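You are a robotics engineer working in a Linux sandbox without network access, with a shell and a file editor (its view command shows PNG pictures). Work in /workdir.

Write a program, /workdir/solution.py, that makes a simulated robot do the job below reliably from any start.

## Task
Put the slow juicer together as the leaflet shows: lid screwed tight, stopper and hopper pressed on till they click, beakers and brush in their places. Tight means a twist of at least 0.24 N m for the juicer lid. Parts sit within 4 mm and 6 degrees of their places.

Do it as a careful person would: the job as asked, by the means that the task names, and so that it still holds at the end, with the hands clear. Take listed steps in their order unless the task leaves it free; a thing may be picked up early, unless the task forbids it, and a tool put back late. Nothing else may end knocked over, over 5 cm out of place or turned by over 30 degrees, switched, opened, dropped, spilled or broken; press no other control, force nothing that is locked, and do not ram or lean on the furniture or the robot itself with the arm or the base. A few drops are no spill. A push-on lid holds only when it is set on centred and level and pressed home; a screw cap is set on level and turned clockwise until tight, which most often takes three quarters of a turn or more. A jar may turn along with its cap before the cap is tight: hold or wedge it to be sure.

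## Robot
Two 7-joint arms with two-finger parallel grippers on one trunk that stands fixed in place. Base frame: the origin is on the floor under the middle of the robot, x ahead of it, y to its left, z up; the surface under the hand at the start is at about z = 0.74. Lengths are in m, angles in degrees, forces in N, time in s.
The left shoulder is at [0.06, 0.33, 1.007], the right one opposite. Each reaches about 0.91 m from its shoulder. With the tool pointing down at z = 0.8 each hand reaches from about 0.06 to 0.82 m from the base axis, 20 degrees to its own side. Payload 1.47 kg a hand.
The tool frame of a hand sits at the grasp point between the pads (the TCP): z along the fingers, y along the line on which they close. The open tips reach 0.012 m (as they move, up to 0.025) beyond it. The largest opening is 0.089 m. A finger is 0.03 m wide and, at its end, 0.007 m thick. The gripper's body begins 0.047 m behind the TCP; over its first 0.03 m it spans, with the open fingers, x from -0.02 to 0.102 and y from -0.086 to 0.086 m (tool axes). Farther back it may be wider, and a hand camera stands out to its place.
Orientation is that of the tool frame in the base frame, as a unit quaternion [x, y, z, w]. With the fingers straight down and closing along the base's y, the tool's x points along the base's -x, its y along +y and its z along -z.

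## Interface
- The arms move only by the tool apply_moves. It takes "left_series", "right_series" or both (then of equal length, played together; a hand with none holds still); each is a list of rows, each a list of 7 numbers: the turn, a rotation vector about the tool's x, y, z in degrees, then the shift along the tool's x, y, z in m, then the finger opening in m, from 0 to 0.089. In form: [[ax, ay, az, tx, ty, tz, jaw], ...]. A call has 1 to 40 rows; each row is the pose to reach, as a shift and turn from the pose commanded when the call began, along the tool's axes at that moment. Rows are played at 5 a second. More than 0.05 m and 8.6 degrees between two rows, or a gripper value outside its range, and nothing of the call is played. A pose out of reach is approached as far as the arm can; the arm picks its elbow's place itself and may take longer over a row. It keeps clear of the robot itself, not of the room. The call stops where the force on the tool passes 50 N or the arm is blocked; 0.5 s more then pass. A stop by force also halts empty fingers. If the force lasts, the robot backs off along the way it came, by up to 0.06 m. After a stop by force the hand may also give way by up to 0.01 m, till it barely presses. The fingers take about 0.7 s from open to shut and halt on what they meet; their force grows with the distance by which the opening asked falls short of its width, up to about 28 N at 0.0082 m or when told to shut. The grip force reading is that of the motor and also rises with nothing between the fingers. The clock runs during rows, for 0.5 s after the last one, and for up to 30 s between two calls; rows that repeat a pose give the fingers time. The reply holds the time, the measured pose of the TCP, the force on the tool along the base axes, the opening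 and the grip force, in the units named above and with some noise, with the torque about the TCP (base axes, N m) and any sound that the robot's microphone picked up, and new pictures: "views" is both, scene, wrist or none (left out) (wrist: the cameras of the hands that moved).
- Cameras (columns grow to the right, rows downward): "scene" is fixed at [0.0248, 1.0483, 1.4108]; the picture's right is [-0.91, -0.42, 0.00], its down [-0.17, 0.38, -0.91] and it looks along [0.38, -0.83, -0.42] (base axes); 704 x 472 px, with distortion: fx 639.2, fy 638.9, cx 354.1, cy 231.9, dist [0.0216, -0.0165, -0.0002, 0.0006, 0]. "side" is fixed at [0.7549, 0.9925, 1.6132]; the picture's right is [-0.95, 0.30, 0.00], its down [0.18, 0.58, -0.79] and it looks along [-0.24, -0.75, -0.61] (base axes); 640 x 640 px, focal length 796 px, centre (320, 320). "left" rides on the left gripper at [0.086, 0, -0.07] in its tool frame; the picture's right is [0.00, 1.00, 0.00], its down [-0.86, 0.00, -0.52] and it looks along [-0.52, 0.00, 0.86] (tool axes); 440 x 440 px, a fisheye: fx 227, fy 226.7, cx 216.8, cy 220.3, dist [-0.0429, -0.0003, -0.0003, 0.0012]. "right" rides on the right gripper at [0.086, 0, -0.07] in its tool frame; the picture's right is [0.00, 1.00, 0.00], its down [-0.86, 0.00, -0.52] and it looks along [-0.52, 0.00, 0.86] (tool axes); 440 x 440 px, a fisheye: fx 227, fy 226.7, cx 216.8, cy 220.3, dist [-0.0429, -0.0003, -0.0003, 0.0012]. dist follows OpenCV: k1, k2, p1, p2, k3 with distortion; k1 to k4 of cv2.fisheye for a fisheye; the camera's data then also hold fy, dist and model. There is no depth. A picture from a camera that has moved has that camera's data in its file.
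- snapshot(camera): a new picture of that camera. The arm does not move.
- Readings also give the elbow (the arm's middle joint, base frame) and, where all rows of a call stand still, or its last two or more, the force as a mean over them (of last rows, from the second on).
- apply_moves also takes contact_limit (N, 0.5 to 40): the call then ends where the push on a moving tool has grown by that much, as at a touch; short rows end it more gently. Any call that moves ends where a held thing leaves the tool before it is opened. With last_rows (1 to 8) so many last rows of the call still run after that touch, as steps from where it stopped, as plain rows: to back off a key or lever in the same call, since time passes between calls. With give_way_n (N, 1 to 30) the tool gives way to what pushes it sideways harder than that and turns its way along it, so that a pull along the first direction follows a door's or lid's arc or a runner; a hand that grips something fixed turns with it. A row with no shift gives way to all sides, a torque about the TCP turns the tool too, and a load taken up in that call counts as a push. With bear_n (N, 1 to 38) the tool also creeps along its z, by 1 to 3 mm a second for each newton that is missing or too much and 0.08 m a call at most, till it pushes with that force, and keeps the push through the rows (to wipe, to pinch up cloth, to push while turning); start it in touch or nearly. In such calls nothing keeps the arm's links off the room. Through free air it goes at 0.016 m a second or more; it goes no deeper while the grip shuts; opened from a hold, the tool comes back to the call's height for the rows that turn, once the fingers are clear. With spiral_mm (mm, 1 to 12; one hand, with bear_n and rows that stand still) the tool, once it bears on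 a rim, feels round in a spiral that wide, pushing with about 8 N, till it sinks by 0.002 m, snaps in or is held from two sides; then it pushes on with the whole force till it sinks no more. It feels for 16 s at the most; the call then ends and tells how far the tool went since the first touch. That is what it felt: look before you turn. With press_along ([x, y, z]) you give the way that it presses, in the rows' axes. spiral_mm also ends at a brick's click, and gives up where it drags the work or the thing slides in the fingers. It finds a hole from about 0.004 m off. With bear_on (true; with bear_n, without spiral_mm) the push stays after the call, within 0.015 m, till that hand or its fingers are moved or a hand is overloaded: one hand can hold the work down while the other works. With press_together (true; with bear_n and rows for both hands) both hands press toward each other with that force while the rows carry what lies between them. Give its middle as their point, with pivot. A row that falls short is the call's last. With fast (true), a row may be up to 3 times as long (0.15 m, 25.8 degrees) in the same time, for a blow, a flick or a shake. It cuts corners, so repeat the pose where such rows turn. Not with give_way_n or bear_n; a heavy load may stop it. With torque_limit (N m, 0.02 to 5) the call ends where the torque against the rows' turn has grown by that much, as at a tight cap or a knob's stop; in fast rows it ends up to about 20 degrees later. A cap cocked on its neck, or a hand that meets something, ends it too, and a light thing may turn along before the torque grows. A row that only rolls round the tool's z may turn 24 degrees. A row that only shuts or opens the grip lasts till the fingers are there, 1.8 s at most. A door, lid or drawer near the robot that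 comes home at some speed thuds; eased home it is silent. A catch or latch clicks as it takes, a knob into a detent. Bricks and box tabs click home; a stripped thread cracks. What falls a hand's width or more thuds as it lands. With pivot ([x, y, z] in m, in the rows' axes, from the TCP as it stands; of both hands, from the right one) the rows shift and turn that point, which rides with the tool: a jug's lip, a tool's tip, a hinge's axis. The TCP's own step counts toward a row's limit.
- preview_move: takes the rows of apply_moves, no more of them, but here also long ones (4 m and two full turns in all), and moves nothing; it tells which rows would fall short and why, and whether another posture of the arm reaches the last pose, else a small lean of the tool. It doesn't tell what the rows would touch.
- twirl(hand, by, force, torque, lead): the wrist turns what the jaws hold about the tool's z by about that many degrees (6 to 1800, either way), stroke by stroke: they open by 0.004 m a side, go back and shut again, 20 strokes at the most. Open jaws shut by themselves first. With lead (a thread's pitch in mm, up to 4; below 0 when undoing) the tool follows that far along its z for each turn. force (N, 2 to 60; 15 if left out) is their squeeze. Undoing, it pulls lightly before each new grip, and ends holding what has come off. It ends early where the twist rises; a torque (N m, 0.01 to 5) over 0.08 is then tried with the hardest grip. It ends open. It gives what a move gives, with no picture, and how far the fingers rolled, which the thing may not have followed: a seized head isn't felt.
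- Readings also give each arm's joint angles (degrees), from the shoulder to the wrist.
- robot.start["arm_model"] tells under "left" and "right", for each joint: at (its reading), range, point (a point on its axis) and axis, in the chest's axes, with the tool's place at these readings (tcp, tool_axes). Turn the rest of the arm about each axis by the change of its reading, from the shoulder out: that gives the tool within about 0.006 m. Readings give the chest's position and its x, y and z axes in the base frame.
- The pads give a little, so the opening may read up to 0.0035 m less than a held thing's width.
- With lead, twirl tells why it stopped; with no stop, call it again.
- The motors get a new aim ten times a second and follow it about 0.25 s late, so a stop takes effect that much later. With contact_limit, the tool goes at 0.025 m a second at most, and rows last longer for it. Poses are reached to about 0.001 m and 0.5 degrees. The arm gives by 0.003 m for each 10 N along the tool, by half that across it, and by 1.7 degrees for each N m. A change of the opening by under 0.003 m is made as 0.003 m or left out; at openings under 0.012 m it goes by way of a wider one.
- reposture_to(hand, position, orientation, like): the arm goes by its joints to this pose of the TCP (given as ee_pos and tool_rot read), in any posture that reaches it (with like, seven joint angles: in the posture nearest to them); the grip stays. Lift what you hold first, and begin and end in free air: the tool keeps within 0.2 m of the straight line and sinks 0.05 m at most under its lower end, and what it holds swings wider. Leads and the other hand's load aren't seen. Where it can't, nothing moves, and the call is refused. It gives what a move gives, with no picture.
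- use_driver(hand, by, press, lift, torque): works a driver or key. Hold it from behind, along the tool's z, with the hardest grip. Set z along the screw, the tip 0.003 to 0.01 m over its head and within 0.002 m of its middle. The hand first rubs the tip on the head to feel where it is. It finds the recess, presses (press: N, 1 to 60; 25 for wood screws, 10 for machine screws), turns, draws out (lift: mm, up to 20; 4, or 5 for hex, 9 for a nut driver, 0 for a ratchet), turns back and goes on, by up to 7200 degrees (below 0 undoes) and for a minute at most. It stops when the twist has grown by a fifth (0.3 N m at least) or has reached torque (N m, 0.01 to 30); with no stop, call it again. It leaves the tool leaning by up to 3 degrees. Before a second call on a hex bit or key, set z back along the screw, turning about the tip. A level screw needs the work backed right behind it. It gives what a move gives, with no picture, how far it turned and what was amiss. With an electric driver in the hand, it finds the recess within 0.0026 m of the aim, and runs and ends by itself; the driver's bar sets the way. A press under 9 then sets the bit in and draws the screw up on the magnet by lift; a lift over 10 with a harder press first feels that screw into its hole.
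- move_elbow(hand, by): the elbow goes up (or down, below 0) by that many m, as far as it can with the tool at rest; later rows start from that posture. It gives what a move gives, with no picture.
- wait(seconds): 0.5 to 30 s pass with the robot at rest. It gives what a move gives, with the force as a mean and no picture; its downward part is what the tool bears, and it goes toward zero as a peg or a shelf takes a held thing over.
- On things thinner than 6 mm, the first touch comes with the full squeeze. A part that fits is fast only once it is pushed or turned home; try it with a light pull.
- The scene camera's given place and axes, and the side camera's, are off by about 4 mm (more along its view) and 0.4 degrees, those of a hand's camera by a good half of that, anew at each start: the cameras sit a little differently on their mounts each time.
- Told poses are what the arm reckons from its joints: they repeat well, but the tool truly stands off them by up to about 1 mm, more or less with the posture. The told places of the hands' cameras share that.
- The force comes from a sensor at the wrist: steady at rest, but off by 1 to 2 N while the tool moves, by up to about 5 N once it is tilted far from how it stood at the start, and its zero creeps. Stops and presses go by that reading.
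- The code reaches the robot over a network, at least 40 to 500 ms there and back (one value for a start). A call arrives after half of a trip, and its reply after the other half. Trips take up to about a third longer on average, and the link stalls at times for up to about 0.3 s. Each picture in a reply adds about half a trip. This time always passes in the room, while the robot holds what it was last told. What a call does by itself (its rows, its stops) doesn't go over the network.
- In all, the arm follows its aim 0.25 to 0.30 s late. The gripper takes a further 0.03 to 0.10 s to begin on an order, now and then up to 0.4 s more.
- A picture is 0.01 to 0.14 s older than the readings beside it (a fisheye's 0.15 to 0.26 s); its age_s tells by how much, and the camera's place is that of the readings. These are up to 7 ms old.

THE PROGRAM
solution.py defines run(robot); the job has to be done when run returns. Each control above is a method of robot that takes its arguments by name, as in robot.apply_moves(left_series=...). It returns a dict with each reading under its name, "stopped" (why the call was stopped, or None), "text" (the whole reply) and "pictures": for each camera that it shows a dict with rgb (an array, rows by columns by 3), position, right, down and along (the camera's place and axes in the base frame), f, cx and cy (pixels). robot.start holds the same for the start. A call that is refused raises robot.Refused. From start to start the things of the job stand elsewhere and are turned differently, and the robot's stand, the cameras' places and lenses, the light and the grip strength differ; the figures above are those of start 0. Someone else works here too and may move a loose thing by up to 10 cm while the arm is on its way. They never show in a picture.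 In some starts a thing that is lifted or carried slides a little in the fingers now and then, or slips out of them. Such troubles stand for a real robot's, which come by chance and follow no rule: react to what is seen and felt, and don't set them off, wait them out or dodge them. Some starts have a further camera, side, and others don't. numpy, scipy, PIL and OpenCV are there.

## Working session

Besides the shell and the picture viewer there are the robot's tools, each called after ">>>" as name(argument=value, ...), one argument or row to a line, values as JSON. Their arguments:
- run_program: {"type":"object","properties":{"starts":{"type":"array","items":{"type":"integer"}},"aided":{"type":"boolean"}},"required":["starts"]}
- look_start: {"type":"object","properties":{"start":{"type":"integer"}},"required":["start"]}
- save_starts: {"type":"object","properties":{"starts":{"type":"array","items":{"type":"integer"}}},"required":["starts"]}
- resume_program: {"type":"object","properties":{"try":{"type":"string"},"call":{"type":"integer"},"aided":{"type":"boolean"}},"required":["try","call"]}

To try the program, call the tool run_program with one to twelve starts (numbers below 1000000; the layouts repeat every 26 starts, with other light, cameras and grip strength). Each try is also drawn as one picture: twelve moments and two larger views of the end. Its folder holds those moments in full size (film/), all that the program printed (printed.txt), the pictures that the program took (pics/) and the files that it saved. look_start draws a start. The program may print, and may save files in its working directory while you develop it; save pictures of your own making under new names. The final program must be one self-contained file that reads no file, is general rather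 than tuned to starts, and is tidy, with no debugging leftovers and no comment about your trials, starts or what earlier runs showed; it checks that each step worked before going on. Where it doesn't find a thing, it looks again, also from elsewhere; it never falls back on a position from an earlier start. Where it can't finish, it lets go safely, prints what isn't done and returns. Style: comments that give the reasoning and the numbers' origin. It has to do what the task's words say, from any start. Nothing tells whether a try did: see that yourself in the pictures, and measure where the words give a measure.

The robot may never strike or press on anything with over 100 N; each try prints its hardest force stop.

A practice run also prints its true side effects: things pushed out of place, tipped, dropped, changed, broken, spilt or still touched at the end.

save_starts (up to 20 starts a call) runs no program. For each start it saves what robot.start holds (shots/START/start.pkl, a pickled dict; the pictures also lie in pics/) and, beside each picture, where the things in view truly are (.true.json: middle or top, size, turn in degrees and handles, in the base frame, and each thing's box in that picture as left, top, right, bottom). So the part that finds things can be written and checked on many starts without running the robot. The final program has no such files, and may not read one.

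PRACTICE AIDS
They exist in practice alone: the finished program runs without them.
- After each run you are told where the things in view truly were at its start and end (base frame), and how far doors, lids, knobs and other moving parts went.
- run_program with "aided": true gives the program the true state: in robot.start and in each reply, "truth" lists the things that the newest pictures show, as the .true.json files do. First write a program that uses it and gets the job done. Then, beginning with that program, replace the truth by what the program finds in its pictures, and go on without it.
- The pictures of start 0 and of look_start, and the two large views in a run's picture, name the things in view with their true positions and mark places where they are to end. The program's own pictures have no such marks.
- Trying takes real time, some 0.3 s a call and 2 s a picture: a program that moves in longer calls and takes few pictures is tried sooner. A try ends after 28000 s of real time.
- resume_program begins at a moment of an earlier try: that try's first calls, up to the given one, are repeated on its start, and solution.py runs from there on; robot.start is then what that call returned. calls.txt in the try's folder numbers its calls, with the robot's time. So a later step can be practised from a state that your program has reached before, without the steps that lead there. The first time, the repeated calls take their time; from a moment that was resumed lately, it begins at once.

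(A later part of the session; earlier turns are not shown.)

View /workdir/v/a.png

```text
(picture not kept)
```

```bash
cd /workdir && ls && ls src dev && wc -l src/* && cat dev/build.sh && cat dev/drop.py && cat dev/hooks.py
```

```text
dev
pics
runs
shots
solution.py
src
start0
v
dev:
at.py
build.sh
c2.py
col.py
common.py
d1.py
drop.py
ed.py
ev.sh
ev2.py
f1.py
fake.py
g1.py
g2.py
g3.py
gal.py
gap.py
geo_fit.py
go.py
h1.py
hb.py
hooks.py
kin0.py
lib0.py
m1.py
m2.py
m3.py
mounts.py
moved.py
p1.py
p2.py
pr.sh
raw.py
resume.py
s2.py
s3.py
sb.py
seg.sh
sfit.py
shapes_try.py
show.py
stat.py
sv.py
zoom.py

src:
10_geometry.py
20_body.py
30_parts.py
40_sight.py
45_search.py
50_world.py
60_arm.py
65_plans.py
68_scout.py
70_job.py
   283 src/10_geometry.py
   153 src/20_body.py
   148 src/30_parts.py
   241 src/40_sight.py
   184 src/45_search.py
    89 src/50_world.py
   255 src/60_arm.py
   180 src/65_plans.py
   232 src/68_scout.py
   317 src/70_job.py
  2082 total
#!/bin/sh
# build.sh [dev [extra.py]]
cd /workdir; cat src/*.py > solution.py
if [ "$1" = dev ]; then cat dev/hooks.py $2 >> solution.py; fi
python -c "import solution"; rm -rf __pycache__

# practice only: let go of parts on their way, to try the recovery
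RNG = np.random.default_rng(); DROPPED = set(); GIVEN_UP = set(); N_TRY = Counter()
_carriage = Planner.carriage
def carriage(self, arm, paths, cost, choices):
    k, way = _carriage(self, arm, paths, cost, choices)
    if way and arm.held not in DROPPED:
        DROPPED.add(arm.held)
        if RNG.random() < 0.6:
            n = min(len(way), RNG.integers(3, len(way) + 6)); arm.move(*way[:n]); p = arm.held
            print(f"DROP {p.name} at {n} low={p.solid.lowest(arm.T @ arm.hold)*1e3-740:.0f} xy={middle_of(p, arm.T @ arm.hold)[:2]*1e3}")
            arm.robot.apply_moves(**{arm.side + '_series': [[0] * 6 + [min(OPEN, arm.width + 0.004)]] * 4})
            arm.play([arm.aim]); print('DROP failed'); raise Setback('still held')
    return k, way
Planner.carriage = carriage
_undone, _assemble = Job.undone, Job.assemble
def undone(self):
    def out(p): return p is not None and (p in GIVEN_UP or out(p.host))
    return [p for p in _undone(self) if not out(p)]
def assemble(self, part):
    N_TRY[part] += 1
    if N_TRY[part] > 6: GIVEN_UP.add(part); print('GIVEN UP', part.name, true_of(part) and [true_of(part)[k] for k in ('centre', 'tilt')]); return
    _assemble(self, part)
Job.undone, Job.assemble = undone, assemble


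# ===== DEV HOOKS =====
import pickle, sys, time, traceback
np.set_printoptions(precision=1, suppress=True, linewidth=200)
TRUE_NAME = {'base': 'juicer base'}
ALL = {p.name: p for p in (BASE,) + STEPS}
LOG = []
STATE = {'truth': None, 'n': 0, 'pic': 0, 't': 0, 'job': None}
OFFS = {'juicing bowl': (-0.0015, 0.0095), 'cleaning brush': (0, 0.0035), 'auger': (0.0005, 0.00085)}
def true_of(part, truth=None):
    for t in (truth or STATE['truth'] or []):
        if t['name'] == TRUE_NAME.get(part.name, part.name): return t
def centre_of(part, T):
    return carry(T, np.array([*OFFS.get(part.name, (0, 0)), part.solid.height / 2]))[0]
def true_pose(part, t):
    T = turn('z', t['yaw'])
    if part is BRUSH and t['tilt'] > 45: T = T @ turn('x', -90) @ turn('z', 90)
    T[:3, 3] = t['centre'] - centre_of(part, T)
    return T
def descr(part, T):
    c = centre_of(part, T); t = true_of(part)
    s = f"c={c*1e3} yaw={yaw_of(T):.1f} tilt={tilt_of(T):.1f}"
    if t: s += f" | err={(c-t['centre'])*1e3} tyaw={t['yaw']} ttilt={t['tilt']}"
    return s
class Spy:
    def __init__(s, r): s.r = r; s.start = r.start; s.Refused = r.Refused
    def __getattr__(s, name):
        def call(**kw):
            try: rep = getattr(s.r, name)(**kw); STATE['n'] += 1
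            except s.Refused as e:
                print('REFUSED', name, e, {k: np.round(v, 3).tolist() if isinstance(v, list) else v for k, v in kw.items()}); raise
            STATE['t'] = rep.get('time', STATE['t'])
            if name == 'snapshot':
                STATE['truth'] = rep.get('truth'); return rep
            side = kw.get('hand') or ('left' if 'left_series' in kw else 'right' if 'right_series' in kw else STATE.get('side', 'left')); STATE['side'] = side
            extra = [l for l in rep['text'].split('\n') if l and not l.startswith(('time', 'left_', 'right_', 'chest', 'pictures')) and 'joints allow' not in l]
            opts = {k: (len(v) if k.endswith('series') else v) for k, v in kw.items() if k not in ('hand', 'position', 'orientation', 'like', 'press_along', 'seconds')}
            print(f"    #{STATE['n']} t={rep['time']:.1f} {name[:5]} {side[0]} p={np.array(rep[side+'_ee_pos'])*1e3} F={rep[side+'_wrist_force']} M={rep[side+'_torque']} w={rep[side+'_width']*1e3:.1f} q={np.round(rep[side+'_joint angles']).astype(int).tolist()} {opts} {extra or ''}")
            return rep
        return call
def wrap_method(cls, name, after):
    f = getattr(cls, name)
    def g(self, *a, **k):
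        t = time.process_time(); r = f(self, *a, **k); after(self, r, time.process_time() - t, *a); return r
    setattr(cls, name, g)
def _look(arm, view, dt, *a):
    w = arm.world
    LOG.append(dict(n=STATE['n'], side=arm.side, tool=arm.T, jaw=arm.width, mount=arm.mount, truth=STATE['truth'], at={p.name: T for p, T in w.at.items()},
                    held=arm.held and arm.held.name, hold=arm.hold, fitted=[p.name for p in w.fitted], fastened=[p.name for p in w.fastened], grip=arm.held and arm.held.grips.index(arm.grip), lost={p.name: T for p, T in w.lost.items()}, wall=w.wall, leaflet=w.leaflet,
                    mounts={a.side: a.mount for a in (arm, arm.other)}, jaws={a.side: a.jaw for a in (arm, arm.other)}, cam={k: v for k, v in view.picture.items() if k != 'rgb'}))
def brief(p, r): return f"{p.name} s={r.score:.2f} n={r.count} {'' if r.sure else 'UNSURE '}{descr(p, r.T)}"
def wrap_fn(name, after):
    f = globals()[name]
    def g(*a, **k):
        r = f(*a, **k); after(r, sys._getframe(1 + (sys._getframe(1).f_code.co_name == 'measure')).f_code.co_name, *a); return r
    globals()[name] = g
def install():
    wrap_method(Arm, 'look', _look)
    wrap_fn('sight_resting', lambda r, by, v, p, *a: print(f"  {by} {brief(p, r)}"))
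    wrap_fn('sight_either', lambda r, by, v, p, T, *a: by != "examine" and print(f"  {by} {brief(p, r)} d={apart(T, r.T)[0]*1e3:.1f}"))
    wrap_method(Planner, 'first_move', lambda j, r, dt, p: print(f"PLAN {p.name} " + (f"cost={r[0].cost:.1f} {r[0].arm.side} grip={p.grips.index(r[0].grip)} pitch={180-tilt_of(r[0].grip.tools[r[0].index]):.0f}" + ('' if r[1] is None else f" RELAY {r[1][:2,3]*1e3} tilt={tilt_of(r[1]):.0f}") if r[0] else 'none') + f" {dt:.1f}s"))
    wrap_method(Planner, 'carriage', lambda j, r, dt, *a: r[1] is None and print("PLAN carriage none"))
    wrap_fn('in_place', lambda r, by, p, T, seat, slack: print(f"  in_place {p.name} {r} off={(middle_of(p, T) - middle_of(p, seat))*1e3} tilt={tilt_of(T):.1f} yaw={yaw_of(inverse(seat) @ T):.1f}"))
    wrap_method(Search, 'examine', lambda j, r, dt, *a: print(f"  search {brief(j.part, r[1])} merit={r[0]:.2f}"))
    wrap_method(Scout, 'find_room', lambda j, r, dt, *a: print(f"ROOM wall={j.world.wall:.3f} leaflet={j.world.leaflet[:2,3]*1e3} {yaw_of(j.world.leaflet):.1f}"))
    wrap_method(Scout, 'hunt', lambda j, r, dt, p: print(f"HUNT {p.name} {descr(p, j.world.at[p])} {dt:.0f}s"))
def restore(job, l):
    w = job.world; w.at = {ALL[n]: T for n, T in l['at'].items()}; w.fitted = {ALL[n] for n in l['fitted']}; w.wall, w.leaflet = l['wall'], l['leaflet']
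    STATE['n'] = l['n']; w.fastened = {ALL[n] for n in l['fastened']}; w.lost = {ALL[n]: T for n, T in l.get('lost', {}).items()}
    for a in job.arms:
        a.mount, a.jaw = l['mounts'][a.side], l['jaws'][a.side]
        if a.side == l['side'] and l['held']: a.held, a.hold = ALL[l['held']], l['hold']; a.grip = a.held.grips[l['grip']]
    return job.arms[l['side'] == 'right']
RESUME = None
_run = run
def run(robot):
    install()
    try:
        spy = Spy(robot)
        if RESUME:
            l, st = pickle.loads(__import__('base64').b64decode(RESUME))
            spy.start = {**st, **robot.wait(seconds=0.5)}; job = Job(spy); arm = restore(job, l); STATE['n'] += 1
            go_on(job, arm)
        else:
            _run(spy)
    except Exception:
        print(traceback.format_exc())
    try: pickle.dump([robot.snapshot(camera=c).get('truth') for c in ('scene', 'right')], open('end.pkl', 'wb'))
    except Exception: pass
    pickle.dump(LOG, open('log.pkl', 'wb'))
    print('cpu', time.process_time()); print(' ' * 2600)
```

```bash
cd /workdir && cat src/10_geometry* src/20_body*
```

```text
import re
from collections import Counter, namedtuple
from copy import copy
from functools import cache
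from itertools import product

import cv2
import numpy as np
from scipy.sparse.csgraph import dijkstra
from scipy.spatial import KDTree
from scipy.spatial.transform import Rotation

TABLE = 0.74                      # height of the table top, as the task gives it
UP = np.array([0.0, 0.0, 1.0])
MM = 0.001


# ---------------------------------------------------------------------------
# Poses: 4 x 4 matrices in metres; angles are degrees unless a name says not
# ---------------------------------------------------------------------------

def pose(p=(0.0, 0.0, 0.0), R=None):
    T = np.eye(4)
    T[:3, 3] = p
    if R is not None:
        T[:3, :3] = R
    return T


def shift(x=0.0, y=0.0, z=0.0):
    return pose((x, y, z))


def turn(axis, angle):
    """A turn about the x, y or z axis."""
    i, j = {"x": (1, 2), "y": (2, 0), "z": (0, 1)}[axis]
    c, s = np.cos(np.radians(angle)), np.sin(np.radians(angle))
    T = np.eye(4)
    T[i, i], T[i, j], T[j, i], T[j, j] = c, -s, s, c
    return T


def small(v):
    """The pose of a shift v[:3] and a rotation vector v[3:] (radians), or a stack of them."""
    if v.ndim == 1:
        return pose(v[:3], cv2.Rodrigues(v[3:])[0])
    T = np.tile(np.eye(4), (len(v), 1, 1))
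    T[:, :3, :3], T[:, :3, 3] = Rotation.from_rotvec(v[:, 3:]).as_matrix(), v[:, :3]
    return T


def inverse(T):
    return np.linalg.inv(T)


def carry(T, points):
    """Points moved by a pose, or by each of a stack of poses."""
    return points @ np.swapaxes(T[..., :3, :3], -1, -2) + T[..., None, :3, 3]


def norm(v):
    return np.sqrt(np.sum(np.square(v), axis=-1))


def unit(v):
    return v / (norm(v)[..., None] + 1e-12)


def wrap(angle, period=360.0):
    return (angle + period / 2) % period - period / 2


def yaw_of(T):
    return np.degrees(np.arctan2(T[1, 0] - T[0, 1], T[0, 0] + T[1, 1]))


def tilt_of(T):
    return np.degrees(np.arccos(np.clip(T[2, 2], -1, 1)))


def standing(x, y, yaw=0.0):
    return shift(x, y, TABLE) @ turn("z", yaw)


def between(A, B, share):
    """The pose so far along the straight way from A to B."""
    spin = Rotation.from_matrix(A[:3, :3].T @ B[:3, :3]).as_rotvec()
    return pose(A[:3, 3] + share * (B[:3, 3] - A[:3, 3]),
                A[:3, :3] @ cv2.Rodrigues(spin * share)[0])


def apart(A, B):
    """Distance and angle between two poses."""
    cosine = (np.trace(A[:3, :3].T @ B[:3, :3]) - 1) / 2
    return norm(A[:3, 3] - B[:3, 3]), np.degrees(np.arccos(np.clip(cosine, -1, 1)))


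# ---------------------------------------------------------------------------
# Solids. One description serves for the edges that a camera should see, for
# what hides them, and for the clearance of the hands.
# ---------------------------------------------------------------------------

class Lathe:
    """A solid of revolution about z from its (radius, height) outline in mm.

    A corner with a third number, 0, is rounded or inside: it shows only as an outline.
    """
    CELL, PAD = 0.4 * MM, 0.012

    def __init__(self, outline, at=(0, 0)):
        self.corners = np.array([c[:2] for c in outline]) * MM
        self.sharp = np.array([len(c) == 2 and c[0] > 0 for c in outline])
        self.walls = np.roll(self.corners, -1, 0) - self.corners
        self.at = np.array([at[0], at[1], 0.0]) * MM
        self.low = np.array([-self.PAD, self.corners[:, 1].min() - self.PAD])
        self.high = self.corners.max(0) + self.PAD
        cols, rows = np.ceil((self.high - self.low) / self.CELL).astype(int) + 2
        drawn = self.corners.copy()
        drawn[drawn[:, 0] == 0, 0] = -2 * self.PAD     # the axis is no surface
        inside = np.zeros((rows, cols), np.uint8)
        cv2.fillPoly(inside, [np.round((drawn - self.low) / self.CELL).astype(np.int32)], 1)
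        out, deep = (cv2.distanceTransform(m, cv2.DIST_L2, cv2.DIST_MASK_PRECISE)
                     for m in (1 - inside, inside))
        self.table = (out - np.maximum(deep - 1, 0)) * self.CELL

    def distance(self, P):
        r = np.hypot(P[..., 0] - self.at[0], P[..., 1] - self.at[1])
        rc, zc = np.minimum(r, self.high[0]), np.clip(P[..., 2], self.low[1], self.high[1])
        near = self.table[((zc - self.low[1]) / self.CELL + 0.5).astype(int),
                          ((rc - self.low[0]) / self.CELL + 0.5).astype(int)]
        beyond = np.hypot(r - rc, P[..., 2] - zc)
        return np.where(beyond > 0, np.sqrt(near ** 2 + beyond * (beyond + 2 * self.PAD)), near)

    def ring(self, r, z, step):
        a = np.linspace(0, 2 * np.pi, max(12, int(2 * np.pi * r / step)), endpoint=False)
        c, s = np.cos(a), np.sin(a)
        return np.c_[r * c, r * s, np.full_like(a, z)] + self.at, np.c_[-s, c, 0 * a]

    def edges(self, eye, step):
        """Points and directions of the sharp rims and of the outline seen from eye."""
        def faces(wall, P):
            normals = unit((P - self.at) * [1, 1, 0]) * wall[1] - UP * wall[0]
            return np.sum(normals * (eye - P), 1) > 0

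        found, (x, y, height) = [], eye - self.at
        for (r, z), sharp, before, wall in zip(self.corners, self.sharp,
                                               np.roll(self.walls, 1, 0), self.walls):
            if sharp or r > 0 and before[0] * wall[1] > before[1] * wall[0]:
                P, D = self.ring(r, z, step)
                shown = sharp | (faces(before, P) != faces(wall, P))
                found.append((P[shown], D[shown]))
            count = round(1.5 * norm(wall) / step)
            if wall[1] <= 0 or not count:                   # outer walls run upward
                continue
            cosine = (r + (height - z) * wall[0] / wall[1]) / (np.hypot(x, y) + 1e-9)
            for side in (1, -1) if abs(cosine) < 1 else ():
                a = np.arctan2(y, x) + side * np.arccos(cosine)
                out = np.array([np.cos(a), np.sin(a), 0])
                line, share = out * wall[0] + UP * wall[1], (np.arange(count)[:, None] + 0.5) / count
                found.append((self.at + out * r + UP * z + share * line, np.tile(unit(line), (count, 1))))
        return found

    def skin(self, step):
        rings = []
        for a, b in zip(self.corners, np.roll(self.corners, -1, 0)):
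            if a[0] > 0 or b[0] > 0:
                count = int(np.ceil(norm(b - a) / step))
                rings += [self.ring(*(a + (b - a) * k / count), step)[0] for k in range(count)]
        return np.vstack(rings)


class Block:
    """A box from its x, y and z ranges in mm."""

    def __init__(self, x, y, z, yaw=0, sharp=True):
        low, high = np.array([x, y, z], float).T * MM
        self.half, self.sharp = (high - low) / 2, sharp
        self.T = turn("z", yaw) @ pose((low + high) / 2)

    def distance(self, P):
        d = np.abs((P - self.T[:3, 3]) @ self.T[:3, :3]) - self.half
        deepest = np.maximum(np.maximum(d[..., 0], d[..., 1]), d[..., 2])
        return norm(np.maximum(d, 0)) + np.minimum(deepest, 0)

    def edges(self, eye, step):
        found = []
        for k in range(3 if self.sharp else 0):
            count = int(2 * self.half[k] / step)
            for a, b in ((1, 1), (1, -1), (-1, 1), (-1, -1)) if count else ():
                P = np.tile(np.roll([0.0, a, b], k), (count, 1))
                P[:, k] = (2 * np.arange(count) + 2) / (count + 1) - 1
                found.append((carry(self.T, P * self.half), np.tile(self.T[:3, k], (count, 1))))
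        return found

    def skin(self, step):
        axes = [np.linspace(-1, 1, int(np.ceil(2 * h / step)) + 1) for h in self.half]
        P = np.stack(np.meshgrid(*axes), -1).reshape(-1, 3)
        return carry(self.T, P[np.abs(P).max(1) == 1] * self.half)


class Coil:
    """A round bead wound counter-clockwise about z between two (radius, height) in mm."""

    def __init__(self, first, last, turns, bead):
        self.first, self.rise = np.array(first) * MM, np.subtract(last, first) * MM
        self.turns, self.bead = turns, bead * MM

    def core(self, share):
        r, z = (self.first[k] + share * self.rise[k] for k in (0, 1))
        a = 2 * np.pi * self.turns * share
        return np.stack([r * np.cos(a), r * np.sin(a), z], -1)

    def distance(self, P):
        part_turn = np.arctan2(P[..., 1], P[..., 0]) / (2 * np.pi) % 1
        winding = np.round((P[..., 2] - self.first[1]) / self.rise[1] * self.turns - part_turn)
        winding = np.clip(winding, 0, np.floor(self.turns - part_turn))
        return norm(P - self.core((winding + part_turn) / self.turns)) - self.bead

    def along(self, step):
        length = np.pi * self.turns * (2 * self.first[0] + self.rise[0])
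        P = self.core(np.linspace(0, 1, int(length / step)))
        return P, unit(np.gradient(P, axis=0))

    def edges(self, eye, step):
        P, D = self.along(step)
        across = self.bead * unit(np.cross(D, eye - P))
        return [(P + across, D), (P - across, D)]

    def skin(self, step):
        P = self.along(step)[0]
        return P + self.bead * unit(P * [1, 1, 0])


class Solid:
    """A union of lathes, blocks and coils."""

    def __init__(self, *pieces):
        self.pieces = pieces
        self.points = self.skin(0.012)
        self.middle = (self.points.min(0) + self.points.max(0)) / 2
        self.size = norm(self.points - self.middle).max()
        self.height = self.points[:, 2].max()

    def distance(self, P):
        """Signed distance of points in the solid's own frame; below 0 inside."""
        return np.minimum.reduce([piece.distance(P) for piece in self.pieces])

    def skin(self, step):
        """Points all over the surface, about one step apart."""
        P = np.vstack([piece.skin(step) for piece in self.pieces])
        P = P[np.argsort(-norm(P - P.mean(0)))]          # keep the outermost of each cell
        return P[np.unique(np.round(P / (0.7 * step)), axis=0, return_index=True)[1]]

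    def hides(self, P, eye):
        """Whether the solid lies between each point and the eye (rays stepped by distance)."""
        way, length = unit(eye - P), norm(eye - P)
        nearest = np.sum((self.middle - P) * way, -1)
        gone = np.maximum(1.2 * MM, nearest - self.size)
        length = np.minimum(length, nearest + self.size)
        hidden = np.zeros(len(P), bool)
        live = np.flatnonzero(norm(P + nearest[:, None] * way - self.middle) < self.size)
        while len(live := live[gone[live] < length[live]]):
            ahead = gone[live, None] + np.arange(6) * 1.2 * MM
            d = self.distance(P[live, None] + ahead[..., None] * way[live, None])
            hidden[live] = d.min(1) < -0.3 * MM
            gone[live] = ahead[:, -1] + np.maximum(d[:, -1], 1.2 * MM)
            live = live[~hidden[live]]
        return hidden

    def edges(self, eye, step):
        """Points and directions of the edges that show from eye, in the solid's frame."""
        found = [edge for piece in self.pieces for edge in piece.edges(eye, step)]
        P, D = (np.vstack(part) for part in zip(*found))
        shown = (self.distance(P) > -0.5 * MM) & ~self.hides(P, eye)
        return P[shown], D[shown]

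    def lowest(self, T):
        return carry(T, self.points)[..., 2].min(-1)

    def resting(self, tilt):
        """The pose in which the solid rests on the table at this tilt, its middle over the origin."""
        T = turn("y", tilt) @ shift(z=-self.middle[2])
        return shift(z=TABLE - carry(T, self.skin(3 * MM))[:, 2].min()) @ T


# ---------------------------------------------------------------------------
# The robot's body: kinematics, and balls that cover hand and arm
# ---------------------------------------------------------------------------

OPEN = 0.089
CAMERA_AT = np.array([0.086, 0.0, -0.07])
POINT_DOWN = turn("y", 180)               # fingers down, camera on the robot's side
# The pads of the open fingers (mm, tool frame), measured in the hands' pictures.
OPEN_PADS = Solid(*[Block((-14.3, 14.3), (44.6, 53.3), (-28.2, 10.7), yaw) for yaw in (0, 180)])


def tip_depth(jaw):
    """How far the tips reach beyond the TCP: they swing on 55 mm links, 12 to 25 mm."""
    return np.sqrt(0.055 ** 2 - (jaw / 2 - 0.009) ** 2) - 0.030


def row_of_balls(a, b, count):
    return np.linspace(a, b, count)


def finger_balls(jaw):
    """Balls (x, y, z, radius in the tool frame) over both fingers and their links."""
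    y, z = jaw / 2 / MM, tip_depth(jaw) / MM
    side = np.vstack(
        [row_of_balls((-13, y + 3.5, z - back, 3.5), (13, y + 3.5, z - back, 3.5), 5)
         for back in (3, 13, 24, 35)]
        + [row_of_balls((x, y + 6, z - 12, 4), (x, y + 10, z - 44, 8), 4) for x in (-8, 8)]
        + [row_of_balls((x, y + 18, z - 52, 8), (x, 0.85 * y + 42, z - 70 - y / 10, 10), 3)
           for x in (-5, 5)])
    return np.vstack([side, side * [1, -1, 1, 1]]) * MM


PALM_BALLS = np.vstack(
    [row_of_balls((x, -41, -57, 12), (x, 41, -57, 12), 6) for x in (-12, 12)]
    + [row_of_balls((0, -27, -80, 31), (0, 27, -80, 31), 3),
       row_of_balls((0, -17, -112, 36), (0, 17, -112, 36), 2),
       row_of_balls((0, 0, -140, 42), (0, 0, -255, 44), 5),
       [(0, 42, -160, 14)],                                              # cable gland
       row_of_balls((-48, -10, -90, 15), (-48, 10, -90, 15), 2),         # box on the back
       row_of_balls((-48, -10, -107, 15), (-48, 10, -107, 15), 2),
       row_of_balls((45, 0, -113, 8), (70, 0, -94, 8), 3),               # camera's rod
       [(88, 0, -78, 21)]]) * MM                                         # camera

HAND_HULL = np.array([(0, -35, -20, 50), (0, 35, -20, 50), (0, 0, -90, 66), (0, 0, -170, 56),
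                      (78, 0, -84, 34)]) * MM                            # the same, roughly


def hand_balls(jaw):
    return np.vstack([finger_balls(jaw), PALM_BALLS])


# Balls over the links, measured in the fixed cameras' pictures. Each set hangs on one
# hinge: (index of the hinge, index of the roll joint along the link, balls), a ball being
# (forward, outward along the hinge, along the link, radius) in mm from the hinge's point.
LINK_BALLS = (
    (1, 2, [(0, -65, 0, 62), (0, -70, 70, 52), (0, -55, 135, 56), (0, 0, 160, 58)]),
    (3, 2, [(-45, -10, -55, 54), (0, 0, 0, 54)]),
    (3, 4, [(0, 64, 0, 50), (40, 66, 50, 44), (72, 60, 105, 46), (78, -5, 120, 52),
            (78, 10, 185, 50)]),
    (5, 4, [(0, 20, -105, 48), (0, 45, -55, 44), (0, 48, 0, 46), (0, -5, 0, 48)]),
)
COLUMN = 0.066                            # radius of the pillar under each shoulder
LEVERS = np.array([0.5, 0.7, 0.4, 0.5, 0.3, 0.35, 0.1])     # hand's travel for a radian of a joint


class Chain:
    """Kinematics of one arm, for many postures at a time (radians, shape n x 7)."""

    def __init__(self, start, side):
        model = start["arm_model"][side]
        chest = pose(start["chest position"], np.array(start["chest axes"]).T)
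        self.rest = np.radians(model["at"])
        self.low, self.high = np.radians(model["range"]).T
        self.points = carry(chest, np.array(model["point"]))
        self.axes = unit(np.array(model["axis"]) @ chest[:3, :3].T)
        tool = chest @ pose(model["tcp"], np.array(model["tool_axes"]).T)
        self.tool = pose(tool[:3, 3], Rotation.from_matrix(tool[:3, :3]).as_matrix())
        self.cross = np.array([np.cross(np.eye(3), a) for a in self.axes])
        self.shoulder = self.points[1]
        self.sense = np.sign(self.axes[0, 2])       # the left arm is the right one's mirror image

    def forward(self, q):
        """Tool poses, and a point on and the axis of each joint."""
        R, t = np.tile(np.eye(3), (len(q), 1, 1)), np.zeros((len(q), 3))
        points, axes = np.empty((2, len(q), 7, 3))
        for i, K in enumerate(self.cross):
            points[:, i], axes[:, i] = R @ self.points[i] + t, R @ self.axes[i]
            a = (q[:, i] - self.rest[i])[:, None, None]
            R = R @ (np.eye(3) + np.sin(a) * K + (1 - np.cos(a)) * (K @ K))
            t = points[:, i] - R @ self.points[i]
        T = np.tile(np.eye(4), (len(q), 1, 1))
        T[:, :3, :3], T[:, :3, 3] = R, t
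        return T @ self.tool, points, axes

    def solve(self, q, goals, swivel=None, rounds=5):
        """Postures that reach the goals from q, and whether they do.

        Without swivel the joints change as little as they can, which is how the robot
        itself follows rows. With it, the elbow leans so many radians to the arm's left.
        """
        for _ in range(rounds):
            T, points, axes = self.forward(q)
            spin = Rotation.from_matrix(goals[:, :3, :3] @ np.swapaxes(T[:, :3, :3], 1, 2))
            miss = np.hstack([goals[:, :3, 3] - T[:, :3, 3], 0.3 * spin.as_rotvec()])
            J = np.concatenate([np.cross(axes, T[:, None, :3, 3] - points), 0.3 * axes], 2)
            if swivel is not None:
                elbow, wrist = points[:, 3] - self.shoulder, points[:, 5] - self.shoulder
                left = unit(np.cross(UP, wrist))
                across = (np.cos(swivel)[:, None] * left
                          - np.sin(swivel)[:, None] * np.cross(unit(wrist), left))
                share = np.sum(elbow * wrist, 1) / np.sum(wrist * wrist, 1)
                rate = np.cross(axes, points[:, 3:4] - points) * (np.arange(7) < 3)[:, None]
                rate -= (share[:, None, None] * np.cross(axes, points[:, 5:6] - points)
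                         * (np.arange(7) < 4)[:, None])
                J = np.concatenate([J, rate @ across[:, :, None]], 2)
                miss = np.c_[miss, -np.sum(across * elbow, 1)]
            error = norm(miss)
            if error.max() < 0.05 * MM:
                break
            damping = (1e-5 + 0.1 * error ** 2)[:, None, None] * np.eye(miss.shape[1])
            step = (J @ np.linalg.solve(np.swapaxes(J, 1, 2) @ J + damping, miss[..., None]))[..., 0]
            q = q + step / np.maximum(1, np.abs(step).max(1) / 0.5)[:, None]
        return q, error < 0.7 * MM

    def postures(self, goals, swivel):
        """Elbow-up postures for the goals, with the last joint within its one turn."""
        away = goals[:, :3, 3] - 0.25 * goals[:, :3, 2] - self.shoulder
        q = np.tile(np.radians([0.0, 25, 0, 95, 0, 60, 0]), (len(goals), 1))
        q[:, 0] = self.sense * (np.arctan2(away[:, 1], away[:, 0]) + swivel)
        q[:, 2] = -self.sense * swivel
        rest = np.swapaxes(self.forward(q)[0], 1, 2)[:, :3, :3] @ goals[:, :3, :3]
        q[:, 6] = self.sense * np.arctan2(rest[:, 1, 0] - rest[:, 0, 1], rest[:, 0, 0] + rest[:, 1, 1])
        q, reached = self.solve(q, goals, swivel, rounds=22)
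        q[:, 6] = wrap(q[:, 6], 2 * np.pi)
        return q, reached & self.easy(q)

    def easy(self, q):
        """Off the joints' ends, and off the straight elbow, which lies at 23 degrees."""
        spare = np.minimum(q - self.low, self.high - q).min(-1)
        return (spare > np.radians(7)) & (q[..., 3] > np.radians(34))

    def link_balls(self, points, axes):
        """Middles (n x k x 3) and radii of the balls over the arm's links."""
        middles, radii = [], []
        for hinge, roll, balls in LINK_BALLS:
            balls = np.array(balls) * MM
            y, z = axes[:, hinge], self.sense * axes[:, roll]
            frame = np.stack([np.cross(y, z) * (1 if roll == 2 else -1), -self.sense * y, z], 1)
            middles.append(points[:, None, hinge] + balls[:, :3] @ frame)
            radii.append(balls[:, 3])
        return np.concatenate(middles, 1), np.concatenate(radii)
```

```bash
cd /workdir && cat src/30_parts*
```

```text
# ---------------------------------------------------------------------------
# The juicer. Shapes (mm) and colours were measured in close pictures, places
# follow the leaflet. A part's frame is at the middle of its foot, z up; the
# base's and the bowl's x runs from JUICE to PULP.
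# ---------------------------------------------------------------------------

AROUND = np.arange(0, 360, 15)            # sides from which a part may be taken
SPINS = np.array([turn("z", side) for side in AROUND])


class Grip:
    """Where the pads take a part (mm), and all the tool poses that do so.

    The pads close along y on the point (0, out, height), with their tips `bite` beyond it.
    A part too wide for the jaws is taken by its wall, which may lean. The tool may pitch
    about the closing line, as this leaves the pads flat on the part; the first pitch is best.
    Height and bite may be given for each pitch.
    """

    def __init__(self, width, height, bite, pitches=(0, 15, 30, 45), out=0, lean=0, spare=20):
        self.width, self.open = width * MM, min(OPEN, (width + spare) * MM)
        self.pivot = shift(z=tip_depth(self.width) - 10 * MM)        # what a part swings about
        self.by_wall = out > 0
        styles = [(rank, shift(0, out * MM, z * MM) @ turn("x", -lean) @ turn("z", flip)
                   @ turn("y", sign * pitch) @ POINT_DOWN @ shift(z=deep * MM - tip_depth(self.width)))
                  for rank, (pitch, z, deep) in enumerate(np.broadcast(pitches, height, bite))
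                  for sign in ((1, -1) if pitch else (1,)) for flip in ((0, 180) if out else (0,))]
        self.rank = np.repeat([rank for rank, _ in styles], len(AROUND))
        self.tools = np.vstack([SPINS @ tool for _, tool in styles])


class Part:
    """One part of the juicer.

    colour: brightness, red over green and blue over green, as logs of the ratio to the table's.
    grips: the usual one, then one for when it has fallen over, with the pads off the table.
    host, place: what it fits on, and where in that part's frame (mm). Heights over that place
    (mm): free, where it is clear of everything; meets, where it first has to fit; proud, where
    it rests until it is fastened; drop, where the fingers run out of room and let go.
    period: the turn after which it looks the same, 0 if it is round.
    tilts: those at which it can rest on the table, the likeliest first.
    """

    def __init__(self, name, colour, pieces, grips=(), host=None, place=(0, 0, 0),
                 free=0, meets=0, proud=0, drop=0, period=0, tilts=(0,)):
        self.name, self.colour, self.grips, self.period = name, np.array(colour), grips, period
        self.host, self.place = host, pose(np.array(place) * MM)
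        self.free, self.meets, self.proud, self.drop = np.array([free, meets, proud, drop]) * MM
        self.solid = Solid(*pieces)
        self.body = Solid(*(p for p in pieces if isinstance(p, Coil)
                            or isinstance(p, Lathe) and not p.at.any()))       # less lugs and ribs
        self.spots = self.body.points[::len(self.body.points) // 40 + 1]
        self.rests = [self.body.resting(tilt) if tilt else standing(0, 0) for tilt in tilts]


BEAKER_RING = [(31, 9, 0), (34, 9, 0), (34, 17.6), (31, 17.6)]
BASE = Part("base", (-1.1, 0.98, 0), [
    Block((-139.6, 139.6), (-77, 77), (0, 10)),
    Lathe([(0, 9), (56.9, 10.6), (53.8, 95.6), (54.5, 104), (29.8, 104, 0), (29.8, 109.2),
           (5, 109.2, 0), (5, 149), (0, 151)]),
    Lathe(BEAKER_RING, (96, 0)), Lathe(BEAKER_RING, (-96, 0)),
    Lathe([(8.9, 10, 0), (12.7, 10.6), (12.7, 40), (8.9, 40)], (56, -60.3)),
    Block((-17.3, 17.3), (46.5, 72), (10, 109)),
    Block((-17, -8), (57.5, 73), (109, 134)), Block((8, 17), (57.5, 73), (109, 134))],
    period=360)
BEAKER = [Lathe([(0, 0), (28.5, 0), (29, 70), (26, 70), (26, 3, 0), (0, 3)])]
BEAKER_GRIPS = [Grip(58, 52, 10), Grip(58, (40, 35, 30, 25), 10, (60, 90, 120, 135))]
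JUICE = Part("juice beaker", (0, 0.01, -0.03), BEAKER, BEAKER_GRIPS,
             BASE, (-96, 0, 12), free=26, meets=6, tilts=(0, 90, 180))
PULP = Part("pulp beaker", (-0.65, -0.5, -0.5), BEAKER, BEAKER_GRIPS,
            BASE, (96, 0, 12), free=26, meets=6, tilts=(0, 90, 180))
SIEVE = Part("foam sieve", (-0.15, 0, 0.03), [
    Lathe([(0, 0), (21, 0), (24.5, 17, 0), (29.5, 17.5), (29.5, 27), (21.8, 27), (21.8, 17),
           (18, 2, 0), (0, 2)])],
    [Grip(59, 22, 6), Grip(59, (22, 6.5, 6.5), 9, (70, 120, 135))],
    JUICE, (0, 0, 52), free=38, meets=18, drop=4, tilts=(0, 64, 180))
BOWL = Part("juicing bowl", (-0.35, -0.05, 0.05), [
    Lathe([(6, 0, 0), (52, 0), (52, 12), (52, 62), (49, 62), (49, 12.5), (6, 12.5)]),
    Block((-86, -50), (-10.7, 10.7), (8, 21)), Block((50, 81.2), (-13.5, 13.5), (11, 25.6)),
    Block((-6.1, 6.1), (50, 70.7), (14.5, 27.5)),
    Lathe([(0, 21), (3.8, 21), (3.8, 31), (0, 31)], (-74.4, 0))],
    [Grip(5, 50, (12, 12, 8, 3), out=49.5)],
    BASE, (0, 0, 105), free=66, meets=46, period=360, tilts=(0, 90))
STOPPER = Part("spout stopper", (-0.35, 0.25, 0.45), [
    Lathe([(0, 0), (8.8, 0), (8.8, 14, 0), (10.3, 17, 0), (10.3, 21), (5, 22, 0), (0, 22)])],
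    [Grip(21, 18, 11), Grip(20, (7, 11, 13), (-5.5, 6, -5.5), (45, 90, 135))],
    BOWL, (-74.4, 0, 21.5), free=30, meets=10, proud=1.5, tilts=(0, 85, 180))
WIPER = Part("wiper frame", (-0.4, 0.55, -0.47), [
    Lathe([(40, 0), (46.5, 0), (46.5, 8), (40, 8)]), Lathe([(42, 47), (48, 47), (48, 61), (42, 61)]),
    *[Block((42, 46.5), (-4.5, 4.5), (8, 47), yaw) for yaw in (45, 135, 225, 315)]],
    [Grip(8, 54, 9, out=44), Grip(8, 4, 9, (135, 150), out=43)],
    BOWL, (0, 0, 12.5), free=70, meets=50, drop=6, period=90, tilts=(0, 88, 180))
STRAINER = Part("strainer cone", (-0.75, 0, 0.01), [
    Lathe([(6, 0, 0), (26.5, 0), (39, 56, 0), (40.7, 56), (40.7, 71), (37, 71), (37, 56),
           (23.5, 3), (6, 3, 0)])],
    [Grip(81, 64, 6, (0, 6, 20, 35, 60)), Grip(63, 10, 6, (90, 120, 135))],
    BASE, (0, 0, 117.5), free=80, meets=34, drop=6, tilts=(0, 76, 180))
AUGER = Part("auger", (-0.8, 0.31, -0.31), [
    Lathe([(0, 0), (18.9, 0), (18.1, 14, 0), (17.3, 54.5, 0), (15.7, 59.5, 0), (11, 65.5, 0),
           (10.5, 84), (0, 84)]),
    Coil((16, 9.8), (27.2, 54.3), 2.25, 3.7), Coil((10.5, 11.3), (22.2, 55.8), 2.25, 2.2)],
    [Grip(22, 76, (8, 6, 3, 0)), Grip(22, 80, 8, (60, 80))],
    BASE, (0, 0, 120.5), free=87, meets=30, period=360, tilts=(0, 78))
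LID = Part("juicer lid", (-0.52, -0.01, 0.04), [
    Lathe([(52, 0, 0), (56.2, 0), (56.2, 14), (54, 14, 0), (53.2, 35.4, 0), (50.2, 40, 0),
           (20.7, 40, 0), (20.7, 95), (17.3, 95), (17.3, 37, 0), (50, 34, 0)])],
    [Grip(42, 78, 10), Grip(42, 72, 8, (60, 75, 90, 115))],
    BOWL, (0, 0, 52.3), free=66, meets=12, proud=2, tilts=(0, 119))
HOPPER = Part("juicer hopper", (0.05, 0.02, -0.03), [
    Lathe([(21.5, 0), (25.5, 0), (25.5, 14, 0), (27, 16, 0), (45, 42), (42, 42), (24, 17),
           (17.5, 17), (17.5, 14, 0), (21.5, 14, 0)])],
    [Grip(4, 34, (8, 6, 4, 2), out=38, lean=35, spare=16), Grip(52, -2, 8, (120, 135))],
    LID, (0, 0, 80.7), free=34, meets=14, proud=1.5, tilts=(0, 65, 180))
PUSHER = Part("food pusher", (-1.1, 0, 0), [
    Lathe([(0, 0), (15.4, 0), (15.4, 47.5, 0), (21.5, 49.4), (11.9, 50.5, 0), (11.9, 82, 0),
           (14.1, 87, 0), (14.1, 93.1, 0), (10.7, 96, 0), (0, 96)])],
    [Grip(28, 89, 12), Grip(28, 80, (0, 3, 9), (45, 60, 90))],
    HOPPER, (0, 0, -28), free=86, meets=45, tilts=(0, 83, 100))
# The brush lies flat and has to stand, so the hand leans 45 degrees one way, then the other.
BRUSH = Part("cleaning brush", (-0.32, -0.35, 0.48), [
    Lathe([(0, 0), (6.9, 0), (7.8, 24, 0), (7.8, 61, 0), (6.6, 78, 0), (0, 78)]),
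    Block((-6.6, 6.6), (-5.7, 2.4), (76, 112)), Block((-4.9, 4.9), (2.4, 13.6), (80, 110))],
    [Grip(16, 47, -7, (45, 55, 35)), Grip(16, 47, (5, 0), (90, 70))],
    BASE, (56, -60.3, 12), free=48, meets=30, period=360, tilts=(90,))
BRUSH_HEAD = Grip(20, 98, 0, (40, 25, 55), spare=16)

STEPS = (JUICE, PULP, SIEVE, BOWL, STOPPER, WIPER, STRAINER, AUGER, LID, HOPPER, PUSHER, BRUSH)

Touches = namedtuple("Touches", "tools rank jaw")


def fingertips(point, jaw, leans, spins, toe=0, sides=AROUND):
    """Tool poses that set the fingertips on a point (mm) turned round a part's axis.

    A leaning tool touches with its lower edge, so it is set back by toe mm for each degree.
    """
    choices = list(product(sides, leans, spins))
    tools = [turn("z", side) @ pose(np.array(point) * MM) @ turn("y", lean)
             @ shift(x=-toe * MM * lean) @ turn("z", spin) @ POINT_DOWN
             @ shift(z=-tip_depth(jaw)) for side, lean, spin in choices]
    return Touches(np.array(tools), np.array([lean / 10 for _, lean, _ in choices]), jaw)


ON_STOPPER = fingertips((0, 0, 22), 0, (0, 15, 25), (90, 270), toe=0.28)
IN_HOPPER = fingertips((0, 0, 22), 0.03, (0, 10, 20), (0, 180), toe=0.35)     # the funnel centres them
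ON_BOWL = fingertips((51.5, 0, 62), 0, (20, 30, 40), (0, 180), sides=range(-90, 91, 15))
```

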